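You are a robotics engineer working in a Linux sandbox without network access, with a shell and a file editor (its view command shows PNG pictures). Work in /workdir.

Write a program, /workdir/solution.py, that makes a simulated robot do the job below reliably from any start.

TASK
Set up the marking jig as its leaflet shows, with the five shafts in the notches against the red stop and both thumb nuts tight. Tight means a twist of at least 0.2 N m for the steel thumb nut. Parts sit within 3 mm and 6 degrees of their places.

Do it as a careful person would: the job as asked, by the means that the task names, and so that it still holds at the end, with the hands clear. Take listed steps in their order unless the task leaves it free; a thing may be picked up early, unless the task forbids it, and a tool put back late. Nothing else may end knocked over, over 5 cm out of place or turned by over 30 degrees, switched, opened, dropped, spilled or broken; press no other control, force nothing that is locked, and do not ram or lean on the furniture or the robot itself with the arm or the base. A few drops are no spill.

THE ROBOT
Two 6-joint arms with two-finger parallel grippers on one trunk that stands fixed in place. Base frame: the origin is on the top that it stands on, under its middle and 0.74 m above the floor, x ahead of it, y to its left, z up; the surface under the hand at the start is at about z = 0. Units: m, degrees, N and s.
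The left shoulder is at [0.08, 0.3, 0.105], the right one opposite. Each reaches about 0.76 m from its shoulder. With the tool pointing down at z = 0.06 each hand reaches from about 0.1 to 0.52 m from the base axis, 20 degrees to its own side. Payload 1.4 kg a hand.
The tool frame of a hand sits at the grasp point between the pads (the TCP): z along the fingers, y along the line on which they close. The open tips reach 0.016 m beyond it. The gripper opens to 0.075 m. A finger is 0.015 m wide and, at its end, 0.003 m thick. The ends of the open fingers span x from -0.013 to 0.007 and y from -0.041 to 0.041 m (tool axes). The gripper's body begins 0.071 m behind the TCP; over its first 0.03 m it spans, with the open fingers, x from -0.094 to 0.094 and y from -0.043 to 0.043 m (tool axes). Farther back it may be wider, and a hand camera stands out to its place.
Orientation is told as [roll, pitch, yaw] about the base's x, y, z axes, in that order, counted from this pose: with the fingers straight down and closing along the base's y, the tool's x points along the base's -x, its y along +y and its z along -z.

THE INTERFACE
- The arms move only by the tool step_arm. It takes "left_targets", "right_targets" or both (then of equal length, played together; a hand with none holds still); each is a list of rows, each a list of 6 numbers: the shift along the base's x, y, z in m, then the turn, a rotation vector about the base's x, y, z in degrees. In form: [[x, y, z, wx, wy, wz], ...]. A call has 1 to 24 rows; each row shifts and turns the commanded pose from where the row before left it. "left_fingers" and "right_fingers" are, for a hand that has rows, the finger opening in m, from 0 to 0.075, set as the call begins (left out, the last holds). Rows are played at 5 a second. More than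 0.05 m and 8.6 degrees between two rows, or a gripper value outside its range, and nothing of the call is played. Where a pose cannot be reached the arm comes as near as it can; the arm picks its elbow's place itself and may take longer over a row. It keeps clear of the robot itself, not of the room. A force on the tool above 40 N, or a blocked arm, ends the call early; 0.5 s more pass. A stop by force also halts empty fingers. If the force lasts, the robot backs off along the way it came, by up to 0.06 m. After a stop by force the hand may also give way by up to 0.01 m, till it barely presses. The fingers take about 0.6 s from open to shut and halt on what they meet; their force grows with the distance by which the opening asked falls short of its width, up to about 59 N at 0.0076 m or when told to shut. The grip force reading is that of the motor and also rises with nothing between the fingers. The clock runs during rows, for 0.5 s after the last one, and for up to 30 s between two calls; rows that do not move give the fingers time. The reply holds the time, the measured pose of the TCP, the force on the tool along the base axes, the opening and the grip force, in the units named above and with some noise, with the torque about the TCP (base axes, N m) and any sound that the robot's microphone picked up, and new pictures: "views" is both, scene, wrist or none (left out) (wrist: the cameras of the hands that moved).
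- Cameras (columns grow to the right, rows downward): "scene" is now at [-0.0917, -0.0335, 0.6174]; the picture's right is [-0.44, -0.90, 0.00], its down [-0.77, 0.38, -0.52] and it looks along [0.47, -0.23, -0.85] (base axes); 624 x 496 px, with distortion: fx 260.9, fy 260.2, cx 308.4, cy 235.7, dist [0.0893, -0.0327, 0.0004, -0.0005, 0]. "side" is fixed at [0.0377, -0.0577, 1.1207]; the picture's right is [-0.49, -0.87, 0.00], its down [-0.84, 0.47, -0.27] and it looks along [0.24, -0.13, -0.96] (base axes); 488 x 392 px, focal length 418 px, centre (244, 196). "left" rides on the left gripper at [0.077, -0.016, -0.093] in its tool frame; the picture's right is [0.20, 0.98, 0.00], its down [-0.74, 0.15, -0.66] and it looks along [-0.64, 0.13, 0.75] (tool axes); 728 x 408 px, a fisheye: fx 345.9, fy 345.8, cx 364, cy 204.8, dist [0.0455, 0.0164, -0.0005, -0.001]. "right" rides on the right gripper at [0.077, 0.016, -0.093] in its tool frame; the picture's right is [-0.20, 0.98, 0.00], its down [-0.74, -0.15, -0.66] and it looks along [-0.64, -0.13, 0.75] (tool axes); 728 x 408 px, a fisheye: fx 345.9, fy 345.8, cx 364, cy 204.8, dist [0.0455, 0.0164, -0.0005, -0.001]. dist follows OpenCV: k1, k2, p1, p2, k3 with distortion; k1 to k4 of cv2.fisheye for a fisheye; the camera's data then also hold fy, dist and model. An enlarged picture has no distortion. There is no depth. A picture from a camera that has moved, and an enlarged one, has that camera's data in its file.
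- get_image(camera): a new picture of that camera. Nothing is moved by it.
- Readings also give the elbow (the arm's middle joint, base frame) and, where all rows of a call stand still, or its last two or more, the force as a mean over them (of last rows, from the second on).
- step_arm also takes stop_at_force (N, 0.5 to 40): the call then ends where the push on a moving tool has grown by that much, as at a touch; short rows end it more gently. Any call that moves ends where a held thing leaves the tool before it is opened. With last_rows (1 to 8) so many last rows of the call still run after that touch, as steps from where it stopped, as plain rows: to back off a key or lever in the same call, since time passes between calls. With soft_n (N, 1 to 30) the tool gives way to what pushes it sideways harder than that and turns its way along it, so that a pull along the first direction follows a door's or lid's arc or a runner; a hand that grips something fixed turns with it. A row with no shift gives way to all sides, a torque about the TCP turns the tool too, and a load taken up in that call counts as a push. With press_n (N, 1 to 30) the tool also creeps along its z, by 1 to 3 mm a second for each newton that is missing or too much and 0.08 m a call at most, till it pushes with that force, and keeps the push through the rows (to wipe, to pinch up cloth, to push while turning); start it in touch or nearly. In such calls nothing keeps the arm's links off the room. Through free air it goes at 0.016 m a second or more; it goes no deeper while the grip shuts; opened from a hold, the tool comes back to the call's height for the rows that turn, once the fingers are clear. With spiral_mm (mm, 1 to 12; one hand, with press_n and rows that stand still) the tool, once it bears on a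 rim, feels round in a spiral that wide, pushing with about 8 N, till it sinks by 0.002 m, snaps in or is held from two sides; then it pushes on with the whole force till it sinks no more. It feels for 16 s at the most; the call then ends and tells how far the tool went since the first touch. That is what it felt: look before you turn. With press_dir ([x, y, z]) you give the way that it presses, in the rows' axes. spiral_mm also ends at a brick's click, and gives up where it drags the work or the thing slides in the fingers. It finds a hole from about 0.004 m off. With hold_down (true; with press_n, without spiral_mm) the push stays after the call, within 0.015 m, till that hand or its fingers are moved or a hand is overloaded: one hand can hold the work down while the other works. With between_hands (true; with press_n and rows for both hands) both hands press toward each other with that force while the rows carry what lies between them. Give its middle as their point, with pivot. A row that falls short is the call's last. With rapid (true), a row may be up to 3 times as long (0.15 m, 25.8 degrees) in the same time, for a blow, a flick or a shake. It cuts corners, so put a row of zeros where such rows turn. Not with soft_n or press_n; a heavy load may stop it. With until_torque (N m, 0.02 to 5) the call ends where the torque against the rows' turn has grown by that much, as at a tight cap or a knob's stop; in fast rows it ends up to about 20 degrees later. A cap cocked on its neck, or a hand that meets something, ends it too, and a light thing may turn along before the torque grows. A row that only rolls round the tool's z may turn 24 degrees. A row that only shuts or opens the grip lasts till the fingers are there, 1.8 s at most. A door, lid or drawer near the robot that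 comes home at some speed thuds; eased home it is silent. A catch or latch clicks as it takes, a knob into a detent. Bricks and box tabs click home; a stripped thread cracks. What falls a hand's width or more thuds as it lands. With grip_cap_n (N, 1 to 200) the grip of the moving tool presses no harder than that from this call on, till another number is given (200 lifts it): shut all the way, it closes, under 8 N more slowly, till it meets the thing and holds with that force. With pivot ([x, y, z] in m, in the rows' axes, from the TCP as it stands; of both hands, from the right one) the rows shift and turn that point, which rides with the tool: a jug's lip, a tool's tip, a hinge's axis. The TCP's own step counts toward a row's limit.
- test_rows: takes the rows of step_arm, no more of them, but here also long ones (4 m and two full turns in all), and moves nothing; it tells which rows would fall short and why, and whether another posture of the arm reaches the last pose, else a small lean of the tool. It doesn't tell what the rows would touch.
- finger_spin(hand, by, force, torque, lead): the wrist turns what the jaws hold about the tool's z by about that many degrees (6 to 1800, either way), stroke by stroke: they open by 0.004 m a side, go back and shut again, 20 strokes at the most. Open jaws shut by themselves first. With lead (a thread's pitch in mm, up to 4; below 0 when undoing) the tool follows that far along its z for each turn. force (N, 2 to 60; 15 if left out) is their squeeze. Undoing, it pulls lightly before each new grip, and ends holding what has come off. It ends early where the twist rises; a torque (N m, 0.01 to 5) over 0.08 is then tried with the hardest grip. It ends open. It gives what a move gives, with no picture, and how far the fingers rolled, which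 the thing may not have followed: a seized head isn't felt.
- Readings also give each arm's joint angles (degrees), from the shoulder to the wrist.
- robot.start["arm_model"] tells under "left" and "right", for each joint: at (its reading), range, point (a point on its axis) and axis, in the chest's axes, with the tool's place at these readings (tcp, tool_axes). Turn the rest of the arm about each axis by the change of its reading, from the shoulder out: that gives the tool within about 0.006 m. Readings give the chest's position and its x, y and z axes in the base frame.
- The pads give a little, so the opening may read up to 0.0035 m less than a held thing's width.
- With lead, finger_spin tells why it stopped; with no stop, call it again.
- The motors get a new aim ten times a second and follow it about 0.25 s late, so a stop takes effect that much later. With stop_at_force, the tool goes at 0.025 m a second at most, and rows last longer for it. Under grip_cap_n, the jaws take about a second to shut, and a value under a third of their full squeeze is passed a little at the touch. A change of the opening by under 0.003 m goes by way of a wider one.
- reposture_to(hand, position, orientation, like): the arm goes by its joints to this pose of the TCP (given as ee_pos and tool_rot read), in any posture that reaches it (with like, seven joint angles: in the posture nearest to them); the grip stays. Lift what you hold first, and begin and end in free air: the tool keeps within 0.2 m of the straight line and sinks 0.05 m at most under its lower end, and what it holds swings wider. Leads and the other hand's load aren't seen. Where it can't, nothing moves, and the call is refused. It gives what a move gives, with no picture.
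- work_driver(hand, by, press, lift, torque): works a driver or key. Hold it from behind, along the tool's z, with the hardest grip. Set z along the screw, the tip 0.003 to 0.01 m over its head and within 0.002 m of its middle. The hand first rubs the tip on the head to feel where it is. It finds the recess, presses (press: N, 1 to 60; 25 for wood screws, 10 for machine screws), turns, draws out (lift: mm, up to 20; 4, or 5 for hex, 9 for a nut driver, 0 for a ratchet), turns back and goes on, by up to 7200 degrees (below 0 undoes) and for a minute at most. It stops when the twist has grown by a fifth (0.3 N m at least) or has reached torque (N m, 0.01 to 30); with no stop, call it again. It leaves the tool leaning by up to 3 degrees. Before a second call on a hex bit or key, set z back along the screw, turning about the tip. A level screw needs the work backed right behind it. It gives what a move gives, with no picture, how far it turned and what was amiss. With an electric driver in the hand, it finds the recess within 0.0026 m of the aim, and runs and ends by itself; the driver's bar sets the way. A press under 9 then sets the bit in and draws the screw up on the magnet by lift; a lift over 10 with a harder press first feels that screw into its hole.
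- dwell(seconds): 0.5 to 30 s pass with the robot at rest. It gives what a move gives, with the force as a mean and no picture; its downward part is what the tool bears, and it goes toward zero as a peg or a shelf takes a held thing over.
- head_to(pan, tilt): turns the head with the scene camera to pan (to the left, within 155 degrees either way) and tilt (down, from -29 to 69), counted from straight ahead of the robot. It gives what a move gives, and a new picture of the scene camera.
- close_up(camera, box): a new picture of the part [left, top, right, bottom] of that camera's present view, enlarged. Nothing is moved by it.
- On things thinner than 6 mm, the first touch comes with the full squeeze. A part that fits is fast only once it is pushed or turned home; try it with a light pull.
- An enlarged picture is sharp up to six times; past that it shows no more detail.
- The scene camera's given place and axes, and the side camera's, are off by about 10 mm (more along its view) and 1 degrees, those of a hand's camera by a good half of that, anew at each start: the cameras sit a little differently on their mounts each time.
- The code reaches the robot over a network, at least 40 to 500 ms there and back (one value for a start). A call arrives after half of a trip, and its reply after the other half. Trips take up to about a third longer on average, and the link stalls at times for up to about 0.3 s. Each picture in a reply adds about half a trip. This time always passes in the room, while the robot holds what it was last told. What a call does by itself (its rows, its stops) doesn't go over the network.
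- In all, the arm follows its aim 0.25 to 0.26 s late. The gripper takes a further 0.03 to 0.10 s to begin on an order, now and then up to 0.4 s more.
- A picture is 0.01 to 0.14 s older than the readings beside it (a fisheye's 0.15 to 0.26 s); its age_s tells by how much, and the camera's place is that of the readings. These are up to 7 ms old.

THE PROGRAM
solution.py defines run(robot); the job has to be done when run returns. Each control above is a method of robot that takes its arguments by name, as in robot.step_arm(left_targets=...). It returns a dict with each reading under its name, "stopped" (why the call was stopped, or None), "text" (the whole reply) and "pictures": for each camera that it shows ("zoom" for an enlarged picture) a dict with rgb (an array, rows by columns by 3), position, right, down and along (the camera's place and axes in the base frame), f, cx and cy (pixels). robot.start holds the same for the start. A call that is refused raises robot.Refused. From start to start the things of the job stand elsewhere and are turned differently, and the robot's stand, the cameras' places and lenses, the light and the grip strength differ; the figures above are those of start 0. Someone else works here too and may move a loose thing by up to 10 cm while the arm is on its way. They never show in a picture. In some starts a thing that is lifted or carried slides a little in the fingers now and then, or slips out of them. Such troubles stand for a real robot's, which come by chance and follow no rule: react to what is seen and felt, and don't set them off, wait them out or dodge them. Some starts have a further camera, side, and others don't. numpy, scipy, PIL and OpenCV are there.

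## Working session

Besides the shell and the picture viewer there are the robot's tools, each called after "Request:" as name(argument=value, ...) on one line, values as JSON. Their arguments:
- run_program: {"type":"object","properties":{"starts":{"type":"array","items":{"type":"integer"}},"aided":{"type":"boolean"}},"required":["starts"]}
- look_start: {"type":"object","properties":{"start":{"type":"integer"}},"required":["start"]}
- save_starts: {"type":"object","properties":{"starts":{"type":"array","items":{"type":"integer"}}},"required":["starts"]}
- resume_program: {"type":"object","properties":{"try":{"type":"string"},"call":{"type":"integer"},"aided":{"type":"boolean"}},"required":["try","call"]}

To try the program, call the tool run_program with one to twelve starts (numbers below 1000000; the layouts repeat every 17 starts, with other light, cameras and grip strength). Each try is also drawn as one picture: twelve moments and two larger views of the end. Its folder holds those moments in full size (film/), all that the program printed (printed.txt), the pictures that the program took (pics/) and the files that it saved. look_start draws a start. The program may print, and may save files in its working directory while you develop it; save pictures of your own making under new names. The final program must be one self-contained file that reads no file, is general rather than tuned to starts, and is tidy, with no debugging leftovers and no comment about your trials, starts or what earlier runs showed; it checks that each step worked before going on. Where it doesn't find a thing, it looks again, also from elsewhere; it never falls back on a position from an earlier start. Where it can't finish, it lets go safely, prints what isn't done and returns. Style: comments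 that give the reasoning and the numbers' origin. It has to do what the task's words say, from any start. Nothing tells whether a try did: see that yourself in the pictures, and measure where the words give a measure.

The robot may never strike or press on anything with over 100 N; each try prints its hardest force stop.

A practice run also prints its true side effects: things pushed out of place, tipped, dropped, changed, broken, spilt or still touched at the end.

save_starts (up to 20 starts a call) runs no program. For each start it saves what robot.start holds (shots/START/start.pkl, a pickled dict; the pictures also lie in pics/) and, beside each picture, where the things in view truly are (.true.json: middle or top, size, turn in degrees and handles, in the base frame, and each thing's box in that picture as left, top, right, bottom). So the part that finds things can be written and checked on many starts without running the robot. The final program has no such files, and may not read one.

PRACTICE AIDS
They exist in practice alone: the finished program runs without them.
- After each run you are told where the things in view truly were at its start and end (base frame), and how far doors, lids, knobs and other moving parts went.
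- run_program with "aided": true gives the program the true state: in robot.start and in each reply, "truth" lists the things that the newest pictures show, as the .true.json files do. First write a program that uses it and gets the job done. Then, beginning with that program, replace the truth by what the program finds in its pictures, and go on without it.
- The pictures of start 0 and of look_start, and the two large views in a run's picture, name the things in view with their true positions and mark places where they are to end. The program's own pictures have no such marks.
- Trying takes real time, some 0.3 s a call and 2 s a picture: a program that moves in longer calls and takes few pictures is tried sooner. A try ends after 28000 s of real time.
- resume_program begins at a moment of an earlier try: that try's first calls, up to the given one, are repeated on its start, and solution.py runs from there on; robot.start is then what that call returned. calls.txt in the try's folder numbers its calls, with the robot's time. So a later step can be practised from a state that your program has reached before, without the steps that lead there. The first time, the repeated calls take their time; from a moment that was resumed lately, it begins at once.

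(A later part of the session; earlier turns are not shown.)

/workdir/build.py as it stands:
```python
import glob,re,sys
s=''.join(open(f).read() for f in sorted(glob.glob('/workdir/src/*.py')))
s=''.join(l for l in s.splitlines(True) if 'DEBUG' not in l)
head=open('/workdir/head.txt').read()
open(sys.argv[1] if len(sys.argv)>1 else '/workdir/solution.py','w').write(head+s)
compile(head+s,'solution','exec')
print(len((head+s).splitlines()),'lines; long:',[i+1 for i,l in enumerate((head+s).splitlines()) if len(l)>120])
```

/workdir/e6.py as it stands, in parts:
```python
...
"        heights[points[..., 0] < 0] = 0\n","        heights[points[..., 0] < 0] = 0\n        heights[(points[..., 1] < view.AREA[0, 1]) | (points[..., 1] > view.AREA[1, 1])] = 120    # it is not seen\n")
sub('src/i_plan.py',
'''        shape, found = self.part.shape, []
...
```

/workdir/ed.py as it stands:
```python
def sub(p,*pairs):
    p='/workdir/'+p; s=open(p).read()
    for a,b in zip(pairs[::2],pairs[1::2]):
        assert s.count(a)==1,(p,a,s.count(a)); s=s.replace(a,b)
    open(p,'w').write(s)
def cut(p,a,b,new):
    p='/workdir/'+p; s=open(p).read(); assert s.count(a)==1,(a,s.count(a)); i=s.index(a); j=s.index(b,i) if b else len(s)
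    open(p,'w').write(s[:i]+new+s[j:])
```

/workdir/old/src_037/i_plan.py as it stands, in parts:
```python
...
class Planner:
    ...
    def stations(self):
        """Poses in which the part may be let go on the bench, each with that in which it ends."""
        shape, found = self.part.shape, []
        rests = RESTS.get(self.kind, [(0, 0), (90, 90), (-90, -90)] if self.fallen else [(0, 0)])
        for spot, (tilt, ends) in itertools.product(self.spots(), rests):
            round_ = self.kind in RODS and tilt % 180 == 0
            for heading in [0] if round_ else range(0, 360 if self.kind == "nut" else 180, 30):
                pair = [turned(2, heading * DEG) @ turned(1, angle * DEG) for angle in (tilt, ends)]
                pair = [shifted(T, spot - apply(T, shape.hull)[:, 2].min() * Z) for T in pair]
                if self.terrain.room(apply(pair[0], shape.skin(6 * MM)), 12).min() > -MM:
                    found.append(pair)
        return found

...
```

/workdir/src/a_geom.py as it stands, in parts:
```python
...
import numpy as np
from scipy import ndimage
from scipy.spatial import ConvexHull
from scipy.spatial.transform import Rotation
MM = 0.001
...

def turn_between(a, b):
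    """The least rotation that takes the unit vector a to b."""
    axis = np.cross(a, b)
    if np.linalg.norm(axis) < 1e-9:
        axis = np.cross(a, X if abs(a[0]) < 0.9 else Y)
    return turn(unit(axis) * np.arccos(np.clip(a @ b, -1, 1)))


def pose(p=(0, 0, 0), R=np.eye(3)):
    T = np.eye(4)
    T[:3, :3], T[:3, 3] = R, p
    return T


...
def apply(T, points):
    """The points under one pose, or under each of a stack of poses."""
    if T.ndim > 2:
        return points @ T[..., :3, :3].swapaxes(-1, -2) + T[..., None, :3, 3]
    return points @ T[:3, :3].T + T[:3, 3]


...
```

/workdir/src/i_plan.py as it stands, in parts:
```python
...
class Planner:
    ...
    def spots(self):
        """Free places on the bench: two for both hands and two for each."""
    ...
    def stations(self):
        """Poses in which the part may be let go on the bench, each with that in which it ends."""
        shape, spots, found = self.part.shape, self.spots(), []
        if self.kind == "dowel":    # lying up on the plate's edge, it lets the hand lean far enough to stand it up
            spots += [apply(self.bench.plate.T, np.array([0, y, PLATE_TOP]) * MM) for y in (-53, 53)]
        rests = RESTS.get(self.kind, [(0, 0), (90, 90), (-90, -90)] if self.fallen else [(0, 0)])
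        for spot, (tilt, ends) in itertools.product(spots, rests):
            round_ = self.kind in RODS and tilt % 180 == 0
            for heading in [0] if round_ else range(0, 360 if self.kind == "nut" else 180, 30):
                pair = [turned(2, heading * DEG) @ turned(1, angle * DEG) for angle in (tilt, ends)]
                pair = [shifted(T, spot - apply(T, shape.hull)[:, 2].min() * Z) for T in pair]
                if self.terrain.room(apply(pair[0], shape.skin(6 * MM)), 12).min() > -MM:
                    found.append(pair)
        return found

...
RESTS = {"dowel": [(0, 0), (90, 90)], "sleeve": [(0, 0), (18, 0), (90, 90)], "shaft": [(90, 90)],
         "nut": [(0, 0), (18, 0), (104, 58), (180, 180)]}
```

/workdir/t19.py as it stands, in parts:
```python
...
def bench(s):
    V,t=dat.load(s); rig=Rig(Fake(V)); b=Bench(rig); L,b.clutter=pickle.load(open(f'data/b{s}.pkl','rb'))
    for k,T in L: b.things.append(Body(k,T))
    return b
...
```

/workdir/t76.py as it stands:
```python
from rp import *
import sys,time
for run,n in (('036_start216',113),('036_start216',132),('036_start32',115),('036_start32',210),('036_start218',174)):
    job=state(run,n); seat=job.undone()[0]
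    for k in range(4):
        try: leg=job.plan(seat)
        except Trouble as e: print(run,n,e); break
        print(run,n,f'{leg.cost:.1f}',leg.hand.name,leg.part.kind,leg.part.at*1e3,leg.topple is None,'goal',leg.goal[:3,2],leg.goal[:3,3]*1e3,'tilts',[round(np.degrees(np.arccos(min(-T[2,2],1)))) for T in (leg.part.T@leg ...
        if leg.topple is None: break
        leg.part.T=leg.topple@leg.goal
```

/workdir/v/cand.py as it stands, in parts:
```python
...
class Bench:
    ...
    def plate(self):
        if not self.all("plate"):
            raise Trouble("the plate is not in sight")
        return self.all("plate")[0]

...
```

```bash
cd /workdir; cat src/e_view.py
```

```text
# ---------------------------------------------------------------------------
# Seeing: the edges of a shape are laid over a picture and drawn to its edges.
# ---------------------------------------------------------------------------

def camera_pose(picture):
    u, _, v = np.linalg.svd(np.array([picture["right"], picture["down"], picture["along"]]).T)
    return pose(picture["position"], u @ v)


def disc(radius):
    return cv2.getStructuringElement(cv2.MORPH_ELLIPSE, (2 * radius + 1,) * 2)


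def edge_weight(step):
    """Grain makes steps of about 1 grey level a pixel, the faintest true edges about 4."""
    step = np.maximum(step, 0)
    return step * step / (step * step + 9)


class Sighting(NamedTuple):
    T: np.ndarray         # the pose that fits best
    doubt: np.ndarray     # its covariance
    support: float        # the share of the visible edges that the picture bears out
    count: int            # of edge samples in sight
    surprise: float       # how many deviations it lies from where it was expected

    @property
    def merit(self):
        return self.support - 0.004 * self.surprise ** 2


class View:
    """An enlarged picture. Its camera sits at mount on the carrier: a hand or the head."""
    TURNS = 12    # edge directions that the search tells apart

    def __init__(self, picture, carrier, mount):
        self.rgb, self.carrier, self.mount = picture["rgb"], carrier, mount
        self.f, self.centre = picture["f"], np.array([picture["cx"], picture["cy"]]) - 0.5
        self.size = np.array(self.rgb.shape[1::-1])
        smooth = cv2.GaussianBlur(self.rgb.astype(np.float32), (0, 0), 0.8)
        # Steel mirrors the bench, so it often differs in hue alone: hue counts double.
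        grey = smooth.mean(2, keepdims=True)
        smooth -= grey / 2
        gain = 220 / np.percentile(grey[::4, ::4], 70)    # evens out the light
        self.slopes = [cv2.Scharr(smooth, -1, *way, scale=gain / 32) for way in ((1, 0), (0, 1))]

    @property
    def T(self):
        return self.carrier.T @ self.mount

    def project(self, points):
        """Pixels and depths of base-frame points."""
        local = apply(inverse(self.T), points)
        depth = np.maximum(local[..., 2:], 1e-4)
        return local[..., :2] / depth * self.f + self.centre, depth[..., 0]

    def holds(self, pixels, rim=3):
        return ((pixels >= rim) & (pixels <= self.size - 1 - rim)).all(-1)

    def direction(self, normals):
        angle = np.arctan2(normals[..., 1], normals[..., 0])
        return np.rint(angle / np.pi * self.TURNS).astype(int) % self.TURNS

    def edge_maps(self, reach, window=np.s_[:, :]):
        """For each direction, how strong an edge lies within about reach pixels (0 to 255)."""
        du, dv = (slope[window] for slope in self.slopes)
        uu, uv, vv = (np.einsum("ijk,ijk->ij", a, b) for a, b in ((du, du), (du, dv), (dv, dv)))
        maps = np.zeros((self.TURNS, *uu.shape), np.uint8)
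        for k, angle in enumerate(np.arange(self.TURNS) * np.pi / self.TURNS):
            c, s = float(np.cos(angle)), float(np.sin(angle))
            step = np.maximum(c * c * uu + 2 * c * s * uv + s * s * vv, 0)
            step = np.sqrt(step) - 1.5 * np.sqrt(np.maximum(uu + vv - step, 0))
            beside = (cv2.warpAffine(step, np.array([[1, 0, d * c], [0, 1, d * s]]), step.shape[::-1]) for d in (1, -1))
            crests = (255 * edge_weight(step * (step >= np.maximum(*beside)))).astype(np.uint8)
            maps[k] = cv2.GaussianBlur(cv2.dilate(crests, disc(reach - 1)), (0, 0), 0.5 * reach)
        return maps

    def samples(self, shape, T, others, spacing=4):
        """The edge samples that nothing hides: points, pixels, normals in the picture, votes.

        The samples of one edge share its error, so however long it is, it has at most six
        votes. Else a shaft's sides would outvote its ends.
        """
        eye = self.T[:3, 3]
        points, tangents, runs = shape.outline(apply(inverse(T), eye))
        points, tangents = apply(T, points), tangents @ T[:3, :3].T
        pixels, depth = self.project(points)
        normals = unit(self.project(points + 1e-4 * tangents)[0] - pixels)[:, ::-1] * [1, -1]
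        keep = np.flatnonzero(self.holds(pixels) & (depth > 0.02))
        for solid, where in [(shape, T)] + [(body.shape, body.T) for body in others]:
            sights = points[keep] - eye
            share = np.clip(sights @ (where[:3, 3] - eye) / (sights ** 2).sum(1), 0, 1)
            near = np.linalg.norm(eye + share[:, None] * sights - where[:3, 3], axis=1) < solid.reach
            if near.any():
                into = inverse(where)
                near[near] = solid.hides(apply(into, eye), apply(into, points[keep[near]]))
                keep = keep[~near]
        # One sample to each cell and direction, so that far edges count no more than near ones.
        cell = np.c_[pixels[keep] // spacing, self.direction(normals[keep]) // 3] @ [1, 1e4, 1e8]
        keep = keep[np.sort(np.unique(cell, return_index=True)[1])]
        return points[keep], pixels[keep], normals[keep], 1 / (1 + np.bincount(runs[keep])[runs[keep]] / 6)

    def ballot(self, shape, T, others, count):
        """Points, pixels and normals of so many samples, drawn by their votes."""
        *samples, votes = self.samples(shape, T, others)
        some = np.searchsorted(np.cumsum(votes), (np.arange(count) + 0.5) / count * votes.sum())
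        return [values[some[:count * (len(votes) > 0)]] for values in samples]

    def scenery(self, things, others):
        """The visible edges of several things as one shape, in the frame of the first."""
        shape, into = Shape(), inverse(things[0].T)
        for thing in things:
            hiding = [other for other in others if other is not thing]
            count = int(self.samples(thing.shape, thing.T, hiding)[3].sum())
            for point, _, (u, v) in zip(*self.ballot(thing.shape, thing.T, hiding, count)):
                shape.edge(apply(into, point[None]) / MM, (into @ self.T)[:3, :3] @ [v, -u, 0])
        shape.reach = 0    # it hides nothing
        return shape

    def cells(self, pixels):
        return [(pixels[..., k] + 0.5).clip(0, self.size[k] - 1).astype(np.int32) for k in (0, 1)]

    def score(self, pixels, normals, reach):
        """How well each row of pixels lies within reach of edges with these normals, from 0 to 1."""
        u, v = self.cells(pixels)
        left, top = (max(index.min() - 2 * reach, 0) for index in (u, v))
        maps = self.edge_maps(reach, np.s_[top:v.max() + 2 * reach, left:u.max() + 2 * reach])
        return maps[self.direction(normals), v - top, u - left].mean(-1) / 255

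    def match(self, pixels, normals, reach):
        """For each sample the offset along its normal to the likeliest edge, and that edge's weight."""
        span = int(np.ceil(reach)) + 1
        offsets = np.arange(-span, span + 0.1, 0.5)
        where = (pixels[:, None] + offsets[:, None] * normals[:, None]).astype(np.float32)
        du, dv = (cv2.remap(slope, where, None, cv2.INTER_LINEAR) for slope in self.slopes)
        nu, nv = normals[:, None, :1], normals[:, None, 1:]
        step = np.linalg.norm(du * nu + dv * nv, axis=-1) - np.linalg.norm(du * nv - dv * nu, axis=-1)
        before, here, after = step[:, :-2], step[:, 1:-1], step[:, 2:]
        crest = np.where((here >= before) & (here > after), np.maximum(here, 0), 0)
        best = np.arange(len(pixels)), (np.sqrt(crest) * np.exp(-(offsets[1:-1] / reach) ** 2)).argmax(1)
        bend = np.minimum(before[best] - 2 * here[best] + after[best], -1e-6)
        fine = np.clip(0.25 * (before[best] - after[best]) / bend, -0.25, 0.25)
        return offsets[1:-1][best[1]] + fine, edge_weight(crest[best])

    def flow(self, points, origin):
        """How the points' pixels move with a twist about origin: an array of points x 2 x 6."""
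        pixels, depth = self.project(points)
        axes = self.T[:3, :3].T
        slope = (self.f * axes[:2] - (pixels - self.centre)[:, :, None] * axes[2]) / depth[:, None, None]
        return np.concatenate([slope, np.cross((points - origin)[:, None], slope)], axis=2)

    def search(self, shape, T, doubt, others, tries=12000, keep=4):
        """The few poses within three deviations of T at which edges lie best, and their reach."""
        points, _, normals = self.ballot(shape, T, others, 100)
        root = np.linalg.cholesky(doubt)
        # Along the main axes of the edges' motion, a grid as fine as the edge maps are wide.
        flow = np.einsum("nk,nkj->nj", normals, self.flow(points, T[:3, 3]) @ root)
        _, sizes, axes = np.linalg.svd(flow / np.sqrt(len(points)), full_matrices=False)
        if sizes.max(initial=0) < 0.8:
            return [T], 2
        for reach in (2, 3, 4, 6, 9, 14):
            halves = (3 * sizes / reach).astype(int)
            if np.prod(2.0 * halves + 1) < 4 * tries:
                break
        grid = np.indices(2 * halves + 1).reshape(len(halves), -1).T - halves
        steps = grid * reach / np.maximum(sizes, 1e-6) @ axes
        inside = np.linalg.norm(steps, axis=1) <= 3.3
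        grid, steps = grid[inside], steps[inside]
        moves = root[:3].T[:, None] + np.cross(root[3:].T[:, None], points - T[:3, 3])
        pixels = self.project(points + np.tensordot(steps, moves, 1))[0]
        score = self.score(pixels, normals, reach) - 0.006 * (steps ** 2).sum(1)
        found = []
        while len(found) < keep and score.max() > -1:
            best = score.argmax()
            found.append(twisted(T, root @ steps[best]))
            score[(np.abs(grid - grid[best]).max(1) <= 2) | (score < score[best] - 0.15)] = -1
        return found, reach

    def refine(self, shape, start, T, doubt, others, reach):
        """Draws the shape from start onto the edges, while doubt holds it toward T."""
        stiffness, found = np.linalg.inv(doubt), start
        for reach in [r for r in (14, 8, 5) if r <= 1.8 * reach] + [3, 2, 2]:
            points, pixels, normals, votes = self.samples(shape, found, others)
            if len(points) < 8:
                return Sighting(T, doubt, 0.0, len(points), 0.0)
            offset, strength = self.match(pixels, normals, reach)
            slope = np.einsum("nk,nkj->nj", normals, self.flow(points, found[:3, 3]))
            # An edge is seen to 0.3 pixels and modelled to 0.15 mm.
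            variance = 0.3 ** 2 + (0.15 * MM * self.f / self.project(points)[1]) ** 2
            weight = 0.6 * strength * votes / variance
            back, change = twist_to(found, T), np.zeros(6)
            for scale in (0.6 * reach, 0.4 * reach, 0.3 * reach):
                miss = offset - slope @ change
                trust = weight / (1 + miss ** 2 / (scale ** 2 + variance)) ** 2
                H = stiffness + slope.T @ (trust[:, None] * slope)
                change = np.linalg.solve(H, stiffness @ back + slope.T @ (trust * offset))
            found = twisted(found, change)
        off = twist_to(T, found)
        support = np.average(strength * np.exp(-((offset - slope @ change) / 1.6) ** 4), weights=votes)
        return Sighting(found, np.linalg.inv(H), float(support), len(points), np.sqrt(off @ stiffness @ off))

    def locate(self, shape, T, doubt, others, **effort):
        """The best Sighting of a shape that is expected at T with covariance doubt."""
        count = len(self.samples(shape, T, others, spacing=6)[0])
        if count < 8:
            return Sighting(T, doubt, 0.0, count, 0.0)
        starts, reach = self.search(shape, T, doubt, others, **effort)
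        return max((self.refine(shape, start, T, doubt, others, reach) for start in starts),
                   key=lambda seen: seen.merit)


class Overview(View):
    """Pictures from one place, redrawn as that of one camera that looks straight down.

    In it a thing looks much the same wherever it lies, so it can be sought by sliding a
    drawing of it about. The pictures' given poses become mounts through into.
    """
    PIXEL = 0.7 * MM
    AREA = np.array([[-0.07, -0.88], [0.70, 0.72]])    # all that the hands can reach

    def __init__(self, pictures, carrier, into):
        cameras = [carrier.T @ into @ camera_pose(picture) for picture in pictures]
        eye = cameras[0][:3, 3]
        down, f = pose(eye, np.array([-Y, -X, -Z]).T), eye[2] / self.PIXEL
        low, high = self.AREA.clip(eye[:2] - 1.5 * eye[2], eye[:2] + 1.5 * eye[2])
        size, centre = ((high - low)[::-1] / self.PIXEL).astype(int), (high - eye[:2])[::-1] / self.PIXEL
        rgb, weights = np.zeros((*size[::-1], 3), np.uint8), np.zeros(size[::-1], np.float32)
        for picture, camera in zip(pictures, cameras):
            lenses = [np.array([[k, 0, u], [0, k, v], [0, 0, 1]]) for k, u, v in
                      ((picture["f"], picture["cx"] - 0.5, picture["cy"] - 0.5), (f, *centre))]
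            warp = lenses[0] @ camera[:3, :3].T @ down[:3, :3] @ np.linalg.inv(lenses[1])
            # A picture weighs the more, the farther from its rim or from the black beyond the lens.
            lit = np.pad(cv2.blur(picture["rgb"], (3, 3)).max(2)[1:-1, 1:-1] > 1, 1).astype(np.uint8)
            tent = (cv2.distanceTransform(lit, cv2.DIST_L2, 3) - 3).clip(1e-3, 60)
            drawn, weight = (cv2.warpPerspective(layer, warp, size.tolist(), borderMode=cv2.BORDER_REPLICATE,
                                                 flags=cv2.INTER_LINEAR | cv2.WARP_INVERSE_MAP)
                             for layer in (np.ascontiguousarray(picture["rgb"], np.uint8), tent))
            rgb, weights = cv2.blendLinear(rgb, drawn, weights, weight), weights + weight
        self.covered = weights > 1
        super().__init__({"rgb": rgb, "f": f, "cx": centre[0] + 0.5, "cy": centre[1] + 0.5},
                         carrier, inverse(carrier.T) @ down)

    def holds(self, pixels, rim=3):
        return super().holds(pixels, rim) & self.read(self.covered, pixels)

    def read(self, mask, pixels):
        u, v = self.cells(pixels)
        return mask[v, u]

    def ground(self, pixels, height):
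        """The points at this height that the pixels show."""
        rays = np.c_[(pixels - self.centre) / self.f, np.ones(len(pixels))] @ self.T[:3, :3].T
        return self.T[:3, 3] + rays * (height - self.T[2, 3]) / rays[:, 2:]

    def shadow(self, solids):
        """The pixels that these bodies cover."""
        mask = np.zeros(self.covered.shape, np.uint8)
        for solid in solids:
            for corners in solid.shape.corners:
                pixels, depths = self.project(apply(solid.T, corners))
                if depths.min() > 0.01:
                    cv2.fillConvexPoly(mask, cv2.convexHull(np.rint(pixels).astype(np.int32)), 1)
        return mask

    def unexplained(self):
        """The edge maps, less the edges that have been erased."""
        return self.edge_maps(4)

    def erase(self, body, others):
        """Edges that are accounted for drop out of the further search."""
        _, pixels, normals, _ = self.samples(body.shape, body.T, others)
        for pixel, direction in zip(pixels.astype(int).tolist(), self.direction(normals)):
            for k in (-1, 0, 1):
                cv2.circle(self.unexplained[(direction + k) % self.TURNS], pixel, 4, 0, -1)

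    def novelty(self, pixels, normals):
        """As score, on the edges that are not yet accounted for."""
        u, v = self.cells(pixels)
        return self.unexplained[self.direction(normals), v, u].sum(-1) / 255 / max(len(normals), 1)

    def colours(self):
        """Masks by name. Set against the bench's own colour, they hold in any light."""
        tones = np.log(cv2.GaussianBlur(self.rgb.astype(np.float32), (0, 0), 1.2) + 4)
        tones[..., ::2] -= tones[..., 1:2]    # red and blue against green, which stands for the lightness
        some = tones[::5, ::5][self.covered[::5, ::5]]
        greenness = -some[:, 0] - 0.5 * some[:, 2]
        tones -= np.median(some[greenness > np.percentile(greenness, 65)], axis=0)
        warm, light, cold = tones.transpose(2, 0, 1)
        # So measured, the plate is (0.2, 0.1, -0.7), red (1.3, 0), brass (0.4, -0.8), steel (0.2, 0.1).
        other = (np.hypot(warm, cold) > 0.13) & self.covered
        grey = other & (np.abs(warm - 0.25) < 0.3) & (cold > -0.3)
        # What is over 17 cm across is a wall or a leaflet.
        vast = cv2.morphologyEx(other.astype(np.uint8), cv2.MORPH_OPEN, np.ones((243, 243)))
        return {"other": other, "red": other & (warm > 0.8), "brass": other & (cold < -0.5) & (warm < 0.8),
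                "dark": grey & (light < -0.3), "steel": grey & (light > -0.3), "pale": grey & (light > 0),
                "vast": vast}
```

```bash
cd /workdir; cat > e7.py <<'EOF'
from ed import *
sub('src/a_geom.py','from scipy import ndimage\n','')
cut('src/a_geom.py','def turn_between','def pose(','')
cut('src/i_plan.py','        shape, spots, found = self.part.shape','            round_ =','''        shape, found = self.part.shape, []
        rests = RESTS.get(self.kind, [(0, 0), (90, 90), (-90, -90)] if self.fallen else [(0, 0)])
        places = list(itertools.product(self.spots(), rests))
        if self.kind == "dowel":    # lying up on the plate's edge, it lets the hand lean far enough to stand it up
            places += [(apply(self.bench.plate.T, np.array([0, y, PLATE_TOP]) * MM), (90, 90)) for y in (-53, 53)]
        for spot, (tilt, ends) in places:
''')
EOF
python3 e7.py; grep -n "def stations" -A20 src/i_plan.py; python3 build.py; cp solution.py old/solution_038.py; cp -r src old/src_038
export OMP_NUM_THREADS=1; (python3 t70.py 034_start90 > o2.txt 2>&1 &); python3 t76.py 2>&1 | head -8; sleep 30; cat o2.txt; python3 -c "
import solution; print(solution.run)"; grep -c DEBUG solution.py
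```

```text
169:    def stations(self):
170-        """Poses in which the part may be let go on the bench, each with that in which it ends."""
171-        shape, found = self.part.shape, []
172-        rests = RESTS.get(self.kind, [(0, 0), (90, 90), (-90, -90)] if self.fallen else [(0, 0)])
173-        places = list(itertools.product(self.spots(), rests))
174-        if self.kind == "dowel":    # lying up on the plate's edge, it lets the hand lean far enough to stand it up
175-            places += [(apply(self.bench.plate.T, np.array([0, y, PLATE_TOP]) * MM), (90, 90)) for y in (-53, 53)]
176-        for spot, (tilt, ends) in places:
177-            round_ = self.kind in RODS and tilt % 180 == 0
178-            for heading in [0] if round_ else range(0, 360 if self.kind == "nut" else 180, 30):
179-                pair = [turned(2, heading * DEG) @ turned(1, angle * DEG) for angle in (tilt, ends)]
180-                pair = [shifted(T, spot - apply(T, shape.hull)[:, 2].min() * Z) for T in pair]
181-                if self.terrain.room(apply(pair[0], shape.skin(6 * MM)), 12).min() > -MM:
182-                    found.append(pair)
183-        return found
184-
185-    @functools.cached_property
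186-    def picks(self):
187-        return self.options(self.part.T @ self.roll, 25 * MM)
188-
189-    def arrival(self, seat):
2432 lines; long: []
036_start216 113 7.8 left dowel [382.64  91.26   3.99] False goal [ 0.5  -0.87 -0.  ] [267.22 -70.01  20.09] tilts [11, 7]
036_start216 113 4.6 right dowel [267.22 -70.01  20.09] True goal [ 0.01 -0.    1.  ] [314.86  34.84  21.86] tilts [45, 45]
036_start216 132 7.6 left dowel [208.99 109.45   3.18] False goal [ 0.5  -0.87 -0.  ] [267.07 -70.01  20.17] tilts [0, 0]
036_start216 132 4.6 right dowel [267.07 -70.01  20.17] True goal [ 0. -0.  1.] [314.74  34.83  21.97] tilts [45, 45]
036_start32 115 8.8 left dowel [238.55  -6.67   4.05] False goal [-0.87  0.5   0.  ] [256.47 -36.31  19.82] tilts [1, 0]
036_start32 115 5.6 right dowel [256.47 -36.31  19.82] True goal [ 0. -0.  1.] [301.05 -30.04  21.65] tilts [45, 45]
036_start32 210 22.4 left dowel [466.63  81.58  17.02] False goal [-0.5   0.87  0.  ] [140.  90.   4.] tilts [8, 8]
036_start32 210 17.9 left dowel [140.  90.   4.] False goal [-0.5   0.87  0.  ] [256.49 -36.23  19.72] tilts [0, 0]
<function run at 0x7f90d7894360>
0
```

```bash
cd /workdir; for i in $(seq 30); do [ -s o2.txt ] && break; sleep 2; done; cat o2.txt
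```

```text
034_start90 missing {} behind [] 56
```

Request:
run_program(starts=[95,96,97,98,99,100,101,102,103,104], aided=false)

```text
start 95: the program ran to its end; ended at 1161 s after 654 calls; force stops 0; side effects: none; picture: runs/038_start95/film.png
truly, at the start (base frame, m): jig plate middle [0.275, -0.09, 0.033], turned -90.0 degrees; locating dowel middle [0.365, 0.24, 0.021], turned -103.0 degrees; brass sleeve middle [0.143, -0.105, 0.016], turned 101.0 degrees; notched rail middle [0.068, -0.136, 0.011], turned -100.0 degrees; locating dowel middle [0.419, 0.227, 0.021], turned -103.0 degrees; brass sleeve middle [0.182, -0.06, 0.016], turned 30.0 degrees; notched rail middle [0.373, -0.428, 0.011], turned 94.0 degrees; red stop middle [0.222, -0.321, 0.014], turned -77.0 degrees; clamp bar middle [0.417, -0.115, 0.006], turned -82.0 degrees; steel shaft middle [0.021, 0.136, 0.006], turned -63.0 degrees; steel shaft middle [0.18, 0.287, 0.006], turned 124.0 degrees; steel shaft middle [0.229, 0.155, 0.02], turned -90.0 degrees; steel shaft middle [0.23, 0.123, 0.02], turned -90.0 degrees; steel shaft middle [0.23, 0.091, 0.02], turned -90.0 degrees; steel thumb nut middle [0.298, 0.17, 0.01], turned 0.0 degrees; steel thumb nut middle [0.413, 0.153, 0.024], turned -27.0 degrees
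truly, at the end (base frame, m): jig plate middle [0.275, -0.09, 0.033], turned -90.0 degrees; locating dowel middle [0.328, -0.045, 0.022], turned -146.0 degrees; brass sleeve middle [0.271, 0.013, 0.032], turned 37.0 degrees; notched rail middle [0.246, -0.09, 0.027], turned -90.0 degrees; locating dowel middle [0.328, -0.135, 0.022], turned -5.0 degrees; brass sleeve middle [0.269, -0.194, 0.032], turned -6.0 degrees; notched rail middle [0.294, -0.09, 0.027], turned -90.0 degrees; red stop middle [0.329, -0.091, 0.03], turned 90.0 degrees; clamp bar middle [0.27, -0.091, 0.051], turned -90.0 degrees; steel shaft middle [0.271, -0.122, 0.039], turned -90.0 degrees; steel shaft middle [0.271, -0.154, 0.039], turned -90.0 degrees; steel shaft middle [0.271, -0.026, 0.039], turned -90.0 degrees; steel shaft middle [0.271, -0.09, 0.039], turned -90.0 degrees; steel shaft middle [0.27, -0.058, 0.039], turned -90.0 degrees; steel thumb nut middle [0.269, -0.194, 0.067], turned 21.0 degrees; steel thumb nut middle [0.27, 0.014, 0.067], turned -45.0 degrees
The jig is set up and both nuts are tight.

start 96: the program ran to its end; ended at 1267 s after 730 calls; force stops 0; side effects: none; picture: runs/038_start96/film.png
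truly, at the start (base frame, m): jig plate middle [0.325, -0.14, 0.033], turned -90.0 degrees; locating dowel middle [0.38, 0.157, 0.021], turned -88.0 degrees; brass sleeve middle [0.235, -0.061, 0.016], turned 166.0 degrees; notched rail middle [0.223, -0.429, 0.011], turned 97.0 degrees; locating dowel middle [0.436, 0.159, 0.021], turned -88.0 degrees; brass sleeve middle [0.516, 0.226, 0.016], turned -137.0 degrees; notched rail middle [0.288, -0.415, 0.011], turned -90.0 degrees; red stop middle [0.389, -0.357, 0.014], turned -90.0 degrees; clamp bar middle [0.44, -0.257, 0.006], turned 98.0 degrees; steel shaft middle [0.106, 0.141, 0.006], turned -45.0 degrees; steel shaft middle [0.28, 0.123, 0.02], turned -90.0 degrees; steel shaft middle [0.28, 0.091, 0.02], turned -90.0 degrees; steel shaft middle [0.28, 0.059, 0.02], turned -90.0 degrees; steel shaft middle [0.125, -0.016, 0.006], turned 17.0 degrees; steel thumb nut middle [0.385, 0.041, 0.024], turned 92.0 degrees; steel thumb nut middle [0.46, 0.031, 0.024], turned 10.0 degrees
truly, at the end (base frame, m): jig plate middle [0.325, -0.14, 0.033], turned -90.0 degrees; locating dowel middle [0.378, -0.095, 0.022], turned 56.0 degrees; brass sleeve middle [0.32, -0.037, 0.032], turned 144.0 degrees; notched rail middle [0.344, -0.14, 0.027], turned -90.0 degrees; locating dowel middle [0.378, -0.185, 0.022], turned -169.0 degrees; brass sleeve middle [0.32, -0.245, 0.032], turned -166.0 degrees; notched rail middle [0.296, -0.14, 0.027], turned 90.0 degrees; red stop middle [0.379, -0.14, 0.03], turned 90.0 degrees; clamp bar middle [0.32, -0.14, 0.051], turned -90.0 degrees; steel shaft middle [0.321, -0.108, 0.039], turned -90.0 degrees; steel shaft middle [0.321, -0.204, 0.039], turned 90.0 degrees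; steel shaft middle [0.321, -0.172, 0.039], turned -90.0 degrees; steel shaft middle [0.32, -0.14, 0.039], turned -90.0 degrees; steel shaft middle [0.321, -0.076, 0.039], turned -90.0 degrees; steel thumb nut middle [0.32, -0.036, 0.067], turned 37.0 degrees; steel thumb nut middle [0.32, -0.244, 0.067], turned -63.0 degrees
At the dowel: the dowel does not go home.
The jig is set up and both nuts are tight.

start 97: the program ran to its end; ended at 1071 s after 629 calls; force stops 0; side effects: none; picture: runs/038_start97/film.png
truly, at the start (base frame, m): jig plate middle [0.265, -0.009, 0.033], turned -1.0 degrees; locating dowel middle [0.413, 0.371, 0.021], turned -98.0 degrees; brass sleeve middle [0.323, 0.414, 0.016], turned -122.0 degrees; notched rail middle [0.24, -0.304, 0.011], turned -33.0 degrees; locating dowel middle [0.468, 0.363, 0.021], turned -98.0 degrees; brass sleeve middle [0.18, 0.344, 0.016], turned -29.0 degrees; notched rail middle [0.194, -0.181, 0.011], turned 166.0 degrees; red stop middle [0.428, -0.22, 0.014], turned -60.0 degrees; clamp bar middle [0.453, 0.004, 0.006], turned -88.0 degrees; steel shaft middle [0.204, 0.46, 0.006], turned -26.0 degrees; steel shaft middle [0.299, 0.269, 0.02], turned -92.0 degrees; steel shaft middle [0.298, 0.237, 0.02], turned -92.0 degrees; steel shaft middle [0.297, 0.205, 0.02], turned -92.0 degrees; steel shaft middle [0.105, 0.148, 0.006], turned 82.0 degrees; steel thumb nut middle [0.353, 0.151, 0.01], turned 173.0 degrees; steel thumb nut middle [0.442, 0.24, 0.024], turned -70.0 degrees
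truly, at the end (base frame, m): jig plate middle [0.265, -0.009, 0.033], turned -1.0 degrees; locating dowel middle [0.221, 0.045, 0.022], turned -164.0 degrees; brass sleeve middle [0.161, -0.012, 0.032], turned 121.0 degrees; notched rail middle [0.265, 0.01, 0.027], turned -1.0 degrees; locating dowel middle [0.311, 0.043, 0.022], turned -160.0 degrees; notched rail middle [0.264, -0.038, 0.027], turned 179.0 degrees; red stop middle [0.266, 0.044, 0.03], turned -1.0 degrees; clamp bar middle [0.264, -0.014, 0.051], turned -1.0 degrees; steel shaft middle [0.329, -0.015, 0.039], turned -1.0 degrees; steel shaft middle [0.233, -0.013, 0.039], turned 179.0 degrees; steel shaft middle [0.265, -0.014, 0.039], turned 179.0 degrees; steel shaft middle [0.297, -0.015, 0.039], turned 179.0 degrees; steel shaft middle [0.201, -0.013, 0.039], turned -1.0 degrees; steel thumb nut middle [0.161, -0.012, 0.067], turned 101.0 degrees; steel thumb nut middle [0.369, -0.016, 0.067], turned -156.0 degrees
The jig is set up and both nuts are tight.

start 98: the program ran to its end; ended at 1159 s after 630 calls; force stops 0; side effects: none; picture: runs/038_start98/film.png
truly, at the start (base frame, m): jig plate middle [0.225, -0.24, 0.033], turned -90.0 degrees; locating dowel middle [0.309, 0.064, 0.021], turned -84.0 degrees; brass sleeve middle [0.239, 0.072, 0.016], turned 20.0 degrees; notched rail middle [0.055, -0.497, 0.011], turned -139.0 degrees; locating dowel middle [0.365, 0.07, 0.021], turned -84.0 degrees; brass sleeve middle [0.074, -0.129, 0.016], turned 122.0 degrees; notched rail middle [0.334, -0.516, 0.011], turned -75.0 degrees; red stop middle [0.26, -0.471, 0.014], turned 90.0 degrees; clamp bar middle [0.376, -0.273, 0.006], turned -87.0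 degrees; steel shaft middle [0.331, 0.143, 0.006], turned -70.0 degrees; steel shaft middle [0.187, 0.026, 0.02], turned -91.0 degrees; steel shaft middle [0.132, 0.122, 0.006], turned 106.0 degrees; steel shaft middle [0.186, -0.038, 0.02], turned -91.0 degrees; steel shaft middle [0.102, -0.037, 0.006], turned 172.0 degrees; steel thumb nut middle [0.308, -0.032, 0.024], turned 174.0 degrees; steel thumb nut middle [0.385, -0.09, 0.01], turned -29.0 degrees
truly, at the end (base frame, m): jig plate middle [0.225, -0.24, 0.033], turned -90.0 degrees; locating dowel middle [0.278, -0.195, 0.022], turned -49.0 degrees; brass sleeve middle [0.221, -0.344, 0.032], turned -81.0 degrees; notched rail middle [0.196, -0.24, 0.027], turned 90.0 degrees; locating dowel middle [0.279, -0.285, 0.022], turned -11.0 degrees; brass sleeve middle [0.22, -0.136, 0.032], turned 98.0 degrees; notched rail middle [0.244, -0.24, 0.027], turned 90.0 degrees; red stop middle [0.279, -0.24, 0.03], turned -90.0 degrees; clamp bar middle [0.22, -0.241, 0.051], turned -90.0 degrees; steel shaft middle [0.222, -0.304, 0.039], turned 90.0 degrees; steel shaft middle [0.222, -0.24, 0.039], turned -90.0 degrees; steel shaft middle [0.222, -0.208, 0.039], turned 90.0 degrees; steel shaft middle [0.221, -0.176, 0.039], turned -90.0 degrees; steel shaft middle [0.222, -0.272, 0.039], turned 90.0 degrees; steel thumb nut middle [0.22, -0.136, 0.067], turned 89.0 degrees; steel thumb nut middle [0.22, -0.344, 0.067], turned 166.0 degrees
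The jig is set up and both nuts are tight.

start 99: the program ran to its end; ended at 1293 s after 697 calls; force stops 0; side effects: none; picture: runs/038_start99/film.png
truly, at the start (base frame, m): jig plate middle [0.325, -0.14, 0.033], turned -90.0 degrees; locating dowel middle [0.417, 0.176, 0.021], turned -95.0 degrees; brass sleeve middle [0.16, -0.056, 0.016], turned -115.0 degrees; notched rail middle [0.245, -0.505, 0.011], turned 76.0 degrees; locating dowel middle [0.473, 0.171, 0.021], turned -95.0 degrees; brass sleeve middle [0.168, 0.073, 0.016], turned 161.0 degrees; notched rail middle [0.324, -0.371, 0.011], turned -83.0 degrees; red stop middle [0.442, -0.363, 0.014], turned 98.0 degrees; clamp bar middle [0.445, -0.135, 0.006], turned -96.0 degrees; steel shaft middle [0.146, 0.177, 0.006], turned -38.0 degrees; steel shaft middle [0.28, 0.137, 0.02], turned -90.0 degrees; steel shaft middle [0.28, 0.105, 0.02], turned -90.0 degrees; steel shaft middle [0.28, 0.073, 0.02], turned -90.0 degrees; steel shaft middle [0.087, -0.099, 0.006], turned 124.0 degrees; steel thumb nut middle [0.398, 0.023, 0.012], turned -26.0 degrees; steel thumb nut middle [0.453, -0.044, 0.022], turned -153.0 degrees
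truly, at the end (base frame, m): jig plate middle [0.325, -0.14, 0.033], turned -90.0 degrees; locating dowel middle [0.378, -0.095, 0.022], turned -101.0 degrees; brass sleeve middle [0.32, -0.036, 0.032], turned -90.0 degrees; notched rail middle [0.344, -0.14, 0.027], turned -90.0 degrees; locating dowel middle [0.378, -0.185, 0.022], turned -146.0 degrees; brass sleeve middle [0.32, -0.244, 0.032], turned 78.0 degrees; notched rail middle [0.296, -0.14, 0.027], turned 90.0 degrees; red stop middle [0.379, -0.14, 0.03], turned -90.0 degrees; clamp bar middle [0.32, -0.14, 0.051], turned -90.0 degrees; steel shaft middle [0.321, -0.204, 0.039], turned -90.0 degrees; steel shaft middle [0.321, -0.172, 0.039], turned 90.0 degrees; steel shaft middle [0.321, -0.14, 0.039], turned -90.0 degrees; steel shaft middle [0.321, -0.108, 0.039], turned -90.0 degrees; steel shaft middle [0.321, -0.076, 0.039], turned 90.0 degrees; steel thumb nut middle [0.32, -0.244, 0.067], turned 108.0 degrees; steel thumb nut middle [0.32, -0.036, 0.067], turned -140.0 degrees
At the dowel: the dowel is held up over the jig.
The jig is set up and both nuts are tight.

start 100: the program ran to its end; ended at 1327 s after 714 calls; force stops 0; side effects: none; picture: runs/038_start100/film.png
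truly, at the start (base frame, m): jig plate middle [0.278, -0.084, 0.033], turned 8.0 degrees; locating dowel middle [0.401, 0.186, 0.021], turned -83.0 degrees; brass sleeve middle [0.212, 0.135, 0.016], turned -164.0 degrees; notched rail middle [0.167, -0.448, 0.011], turned -130.0 degrees; locating dowel middle [0.457, 0.193, 0.021], turned -83.0 degrees; brass sleeve middle [0.343, 0.26, 0.016], turned 75.0 degrees; notched rail middle [0.272, -0.398, 0.011], turned -100.0 degrees; red stop middle [0.323, -0.231, 0.014], turned -17.0 degrees; clamp bar middle [0.452, -0.215, 0.006], turned 84.0 degrees; steel shaft middle [0.238, 0.246, 0.006], turned 5.0 degrees; steel shaft middle [0.29, 0.242, 0.006], turned -166.0 degrees; steel shaft middle [0.28, 0.105, 0.02], turned -90.0 degrees; steel shaft middle [0.28, 0.073, 0.02], turned -90.0 degrees; steel shaft middle [0.28, 0.041, 0.02], turned -90.0 degrees; steel thumb nut middle [0.423, 0.087, 0.024], turned 122.0 degrees; steel thumb nut middle [0.511, 0.104, 0.01], turned 43.0 degrees
truly, at the end (base frame, m): jig plate middle [0.278, -0.084, 0.033], turned 8.0 degrees; locating dowel middle [0.227, -0.037, 0.022], turned -139.0 degrees; brass sleeve middle [0.176, -0.102, 0.032], turned 157.0 degrees; notched rail middle [0.276, -0.065, 0.027], turned 8.0 degrees; locating dowel middle [0.316, -0.025, 0.022], turned -126.0 degrees; brass sleeve middle [0.381, -0.076, 0.032], turned -22.0 degrees; notched rail middle [0.282, -0.112, 0.027], turned 8.0 degrees; red stop middle [0.271, -0.03, 0.03], turned 7.0 degrees; clamp bar middle [0.279, -0.089, 0.051], turned 7.0 degrees; steel shaft middle [0.311, -0.084, 0.039], turned -172.0 degrees; steel shaft middle [0.342, -0.079, 0.039], turned -172.0 degrees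; steel shaft middle [0.247, -0.092, 0.039], turned -172.0 degrees; steel shaft middle [0.279, -0.088, 0.039], turned 8.0 degrees; steel shaft middle [0.216, -0.096, 0.039], turned 8.0 degrees; steel thumb nut middle [0.176, -0.102, 0.067], turned 93.0 degrees; steel thumb nut middle [0.382, -0.075, 0.067], turned -14.0 degrees
At the rail: the rail is not where it was.
The jig is set up and both nuts are tight.

start 101: the program ran to its end; ended at 1558 s after 715 calls; force stops 0; side effects: none; picture: runs/038_start101/film.png
truly, at the start (base frame, m): jig plate middle [0.325, 0.06, 0.033], turned -90.0 degrees; locating dowel middle [0.422, 0.382, 0.021], turned -88.0 degrees; brass sleeve middle [0.314, 0.438, 0.016], turned 4.0 degrees; notched rail middle [0.167, -0.115, 0.011], turned 167.0 degrees; brass sleeve middle [0.301, 0.219, 0.009], turned 5.0 degrees; notched rail middle [0.253, -0.262, 0.011], turned -65.0 degrees; red stop middle [0.43, -0.191, 0.014], turned 125.0 degrees; clamp bar middle [0.475, 0.023, 0.006], turned -98.0 degrees; steel shaft middle [0.289, 0.388, 0.02], turned -88.0 degrees; steel shaft middle [0.29, 0.356, 0.02], turned -88.0 degrees; steel shaft middle [0.291, 0.324, 0.02], turned -88.0 degrees; steel shaft middle [0.292, 0.292, 0.02], turned -88.0 degrees; steel shaft middle [0.125, 0.193, 0.006], turned 120.0 degrees; steel thumb nut middle [0.421, 0.289, 0.024], turned 91.0 degrees; steel thumb nut middle [0.439, 0.114, 0.01], turned 132.0 degrees; peg board middle [0.452, 0.325, 0.011], turned -88.0 degrees
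truly, at the end (base frame, m): jig plate middle [0.325, 0.06, 0.033], turned -90.0 degrees; locating dowel middle [0.378, 0.105, 0.022], turned -124.0 degrees; brass sleeve middle [0.319, 0.164, 0.032], turned -13.0 degrees; notched rail middle [0.344, 0.06, 0.027], turned 90.0 degrees; brass sleeve middle [0.32, -0.044, 0.032], turned 3.0 degrees; notched rail middle [0.296, 0.06, 0.027], turned 90.0 degrees; red stop middle [0.379, 0.06, 0.03], turned -90.0 degrees; clamp bar middle [0.319, 0.06, 0.051], turned 90.0 degrees; steel shaft middle [0.321, 0.092, 0.039], turned -90.0 degrees; steel shaft middle [0.321, 0.124, 0.039], turned -90.0 degrees; steel shaft middle [0.321, 0.06, 0.039], turned -90.0 degrees; steel shaft middle [0.321, 0.028, 0.039], turned -90.0 degrees; steel shaft middle [0.321, -0.004, 0.039], turned 90.0 degrees; steel thumb nut middle [0.32, -0.044, 0.067], turned 62.0 degrees; steel thumb nut middle [0.32, 0.164, 0.067], turned 69.0 degrees
At the stop: the stop is not where it was.
The jig is set up and both nuts are tight.

start 102: the program ran to its end; ended at 1141 s after 655 calls; force stops 0; side effects: none; picture: runs/038_start102/film.png
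truly, at the start (base frame, m): jig plate middle [0.31, -0.259, 0.033], turned 85.0 degrees; locating dowel middle [0.392, 0.063, 0.021], turned -90.0 degrees; brass sleeve middle [0.2, -0.19, 0.016], turned -47.0 degrees; notched rail middle [0.176, -0.466, 0.011], turned -101.0 degrees; locating dowel middle [0.448, 0.063, 0.021], turned -90.0 degrees; brass sleeve middle [0.423, -0.124, 0.016], turned 50.0 degrees; notched rail middle [0.325, -0.51, 0.011], turned -111.0 degrees; red stop middle [0.402, -0.536, 0.014], turned -83.0 degrees; clamp bar middle [0.422, -0.271, 0.006], turned -88.0 degrees; steel shaft middle [0.369, 0.157, 0.006], turned 67.0 degrees; steel shaft middle [0.286, 0.032, 0.02], turned -94.0 degrees; steel shaft middle [0.136, 0.019, 0.006], turned -18.0 degrees; steel shaft middle [0.282, -0.032, 0.02], turned -94.0 degrees; steel shaft middle [0.153, -0.124, 0.006], turned 58.0 degrees; steel thumb nut middle [0.368, -0.097, 0.01], turned 133.0 degrees; steel thumb nut middle [0.451, -0.009, 0.024], turned 157.0 degrees
truly, at the end (base frame, m): jig plate middle [0.31, -0.259, 0.033], turned 85.0 degrees; locating dowel middle [0.253, -0.299, 0.022], turned 119.0 degrees; brass sleeve middle [0.324, -0.156, 0.032], turned -141.0 degrees; notched rail middle [0.291, -0.257, 0.027], turned 86.0 degrees; locating dowel middle [0.261, -0.209, 0.022], turned 120.0 degrees; brass sleeve middle [0.307, -0.363, 0.032], turned 20.0 degrees; notched rail middle [0.339, -0.261, 0.027], turned 85.0 degrees; red stop middle [0.257, -0.254, 0.03], turned 85.0 degrees; clamp bar middle [0.315, -0.259, 0.051], turned -95.0 degrees; steel shaft middle [0.321, -0.195, 0.039], turned -94.0 degrees; steel shaft middle [0.314, -0.259, 0.039], turned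 -94.0 degrees; steel shaft middle [0.31, -0.323, 0.039], turned -94.0 degrees; steel shaft middle [0.312, -0.291, 0.039], turned -94.0 degrees; steel shaft middle [0.317, -0.227, 0.039], turned 86.0 degrees; steel thumb nut middle [0.307, -0.363, 0.067], turned 29.0 degrees; steel thumb nut middle [0.323, -0.155, 0.067], turned -83.0 degrees
The jig is set up and both nuts are tight.

start 103: the program ran to its end; ended at 1378 s after 768 calls; force stops 0; side effects: none; picture: runs/038_start103/film.png
truly, at the start (base frame, m): jig plate middle [0.383, -0.01, 0.033], turned 179.0 degrees; locating dowel middle [0.394, 0.365, 0.021], turned -87.0 degrees; brass sleeve middle [0.349, 0.131, 0.016], turned -150.0 degrees; notched rail middle [0.07, -0.155, 0.011], turned 165.0 degrees; locating dowel middle [0.449, 0.367, 0.021], turned -87.0 degrees; brass sleeve middle [0.517, 0.293, 0.016], turned 12.0 degrees; notched rail middle [0.305, -0.206, 0.011], turned 50.0 degrees; red stop middle [0.49, -0.185, 0.014], turned -84.0 degrees; clamp bar middle [0.183, 0.054, 0.006], turned -108.0 degrees; steel shaft middle [0.303, 0.361, 0.02], turned -100.0 degrees; steel shaft middle [0.294, 0.446, 0.006], turned -20.0 degrees; steel shaft middle [0.291, 0.298, 0.02], turned -100.0 degrees; steel shaft middle [0.286, 0.267, 0.02], turned -100.0 degrees; steel shaft middle [0.159, 0.246, 0.006], turned -171.0 degrees; steel thumb nut middle [0.324, 0.191, 0.01], turned -178.0 degrees; steel thumb nut middle [0.448, 0.181, 0.01], turned 167.0 degrees
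truly, at the end (base frame, m): jig plate middle [0.383, -0.01, 0.033], turned 179.0 degrees; locating dowel middle [0.426, -0.064, 0.022], turned -147.0 degrees; brass sleeve middle [0.487, -0.008, 0.032], turned 164.0 degrees; notched rail middle [0.384, 0.019, 0.027], turned 179.0 degrees; locating dowel middle [0.336, -0.062, 0.022], turned -148.0 degrees; brass sleeve middle [0.279, -0.003, 0.032], turned -154.0 degrees; notched rail middle [0.382, -0.029, 0.027], turned -1.0 degrees; red stop middle [0.381, -0.064, 0.03], turned 179.0 degrees; clamp bar middle [0.383, -0.005, 0.051], turned 178.0 degrees; steel shaft middle [0.447, -0.008, 0.039], turned 179.0 degrees; steel shaft middle [0.351, -0.006, 0.039], turned 179.0 degrees; steel shaft middle [0.383, -0.006, 0.039], turned 179.0 degrees; steel shaft middle [0.415, -0.007, 0.039], turned 179.0 degrees; steel shaft middle [0.319, -0.005, 0.039], turned 179.0 degrees; steel thumb nut middle [0.279, -0.003, 0.067], turned 83.0 degrees; steel thumb nut middle [0.487, -0.007, 0.067], turned 15.0 degrees
At the nut: the move was stopped: stopped in row 1 (left hand): the held thing left the tool; the commanded pose is now the measured one.
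The jig is set up and both nuts are tight.

start 104: the program ran to its end; ended at 1397 s after 807 calls; force stops 0; side effects: none; picture: runs/038_start104/film.png
truly, at the start (base frame, m): jig plate middle [0.325, -0.14, 0.033], turned -90.0 degrees; locating dowel middle [0.392, 0.163, 0.021], turned -90.0 degrees; brass sleeve middle [0.456, -0.085, 0.016], turned -23.0 degrees; notched rail middle [0.177, -0.208, 0.011], turned 115.0 degrees; locating dowel middle [0.448, 0.163, 0.021], turned -90.0 degrees; brass sleeve middle [0.509, 0.218, 0.016], turned 93.0 degrees; notched rail middle [0.201, -0.474, 0.011], turned 103.0 degrees; red stop middle [0.435, -0.396, 0.014], turned 110.0 degrees; clamp bar middle [0.441, -0.14, 0.006], turned 99.0 degrees; steel shaft middle [0.089, 0.067, 0.006], turned -1.0 degrees; steel shaft middle [0.182, 0.238, 0.006], turned -93.0 degrees; steel shaft middle [0.293, 0.1, 0.02], turned -95.0 degrees; steel shaft middle [0.29, 0.068, 0.02], turned -95.0 degrees; steel shaft middle [0.287, 0.036, 0.02], turned -95.0 degrees; steel thumb nut middle [0.381, 0.039, 0.024], turned 57.0 degrees; steel thumb nut middle [0.488, -0.029, 0.01], turned 55.0 degrees
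truly, at the end (base frame, m): jig plate middle [0.325, -0.14, 0.033], turned -90.0 degrees; locating dowel middle [0.378, -0.095, 0.022], turned 56.0 degrees; brass sleeve middle [0.32, -0.036, 0.032], turned -62.0 degrees; notched rail middle [0.296, -0.14, 0.027], turned 90.0 degrees; locating dowel middle [0.378, -0.185, 0.022], turned -169.0 degrees; brass sleeve middle [0.32, -0.244, 0.032], turned -31.0 degrees; notched rail middle [0.344, -0.14, 0.027], turned -90.0 degrees; red stop middle [0.379, -0.14, 0.03], turned -90.0 degrees; clamp bar middle [0.32, -0.14, 0.051], turned 90.0 degrees; steel shaft middle [0.321, -0.172, 0.039], turned -90.0 degrees; steel shaft middle [0.321, -0.204, 0.039], turned 90.0 degrees; steel shaft middle [0.321, -0.14, 0.039], turned 90.0 degrees; steel shaft middle [0.321, -0.108, 0.039], turned -90.0 degrees; steel shaft middle [0.321, -0.076, 0.039], turned -90.0 degrees; steel thumb nut middle [0.32, -0.036, 0.067], turned -47.0 degrees; steel thumb nut middle [0.32, -0.244, 0.067], turned 4.0 degrees
At the dowel: the left hand is held up.
At the rail: the things under the hand are not as they were.
The jig is set up and both nuts are tight.
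```

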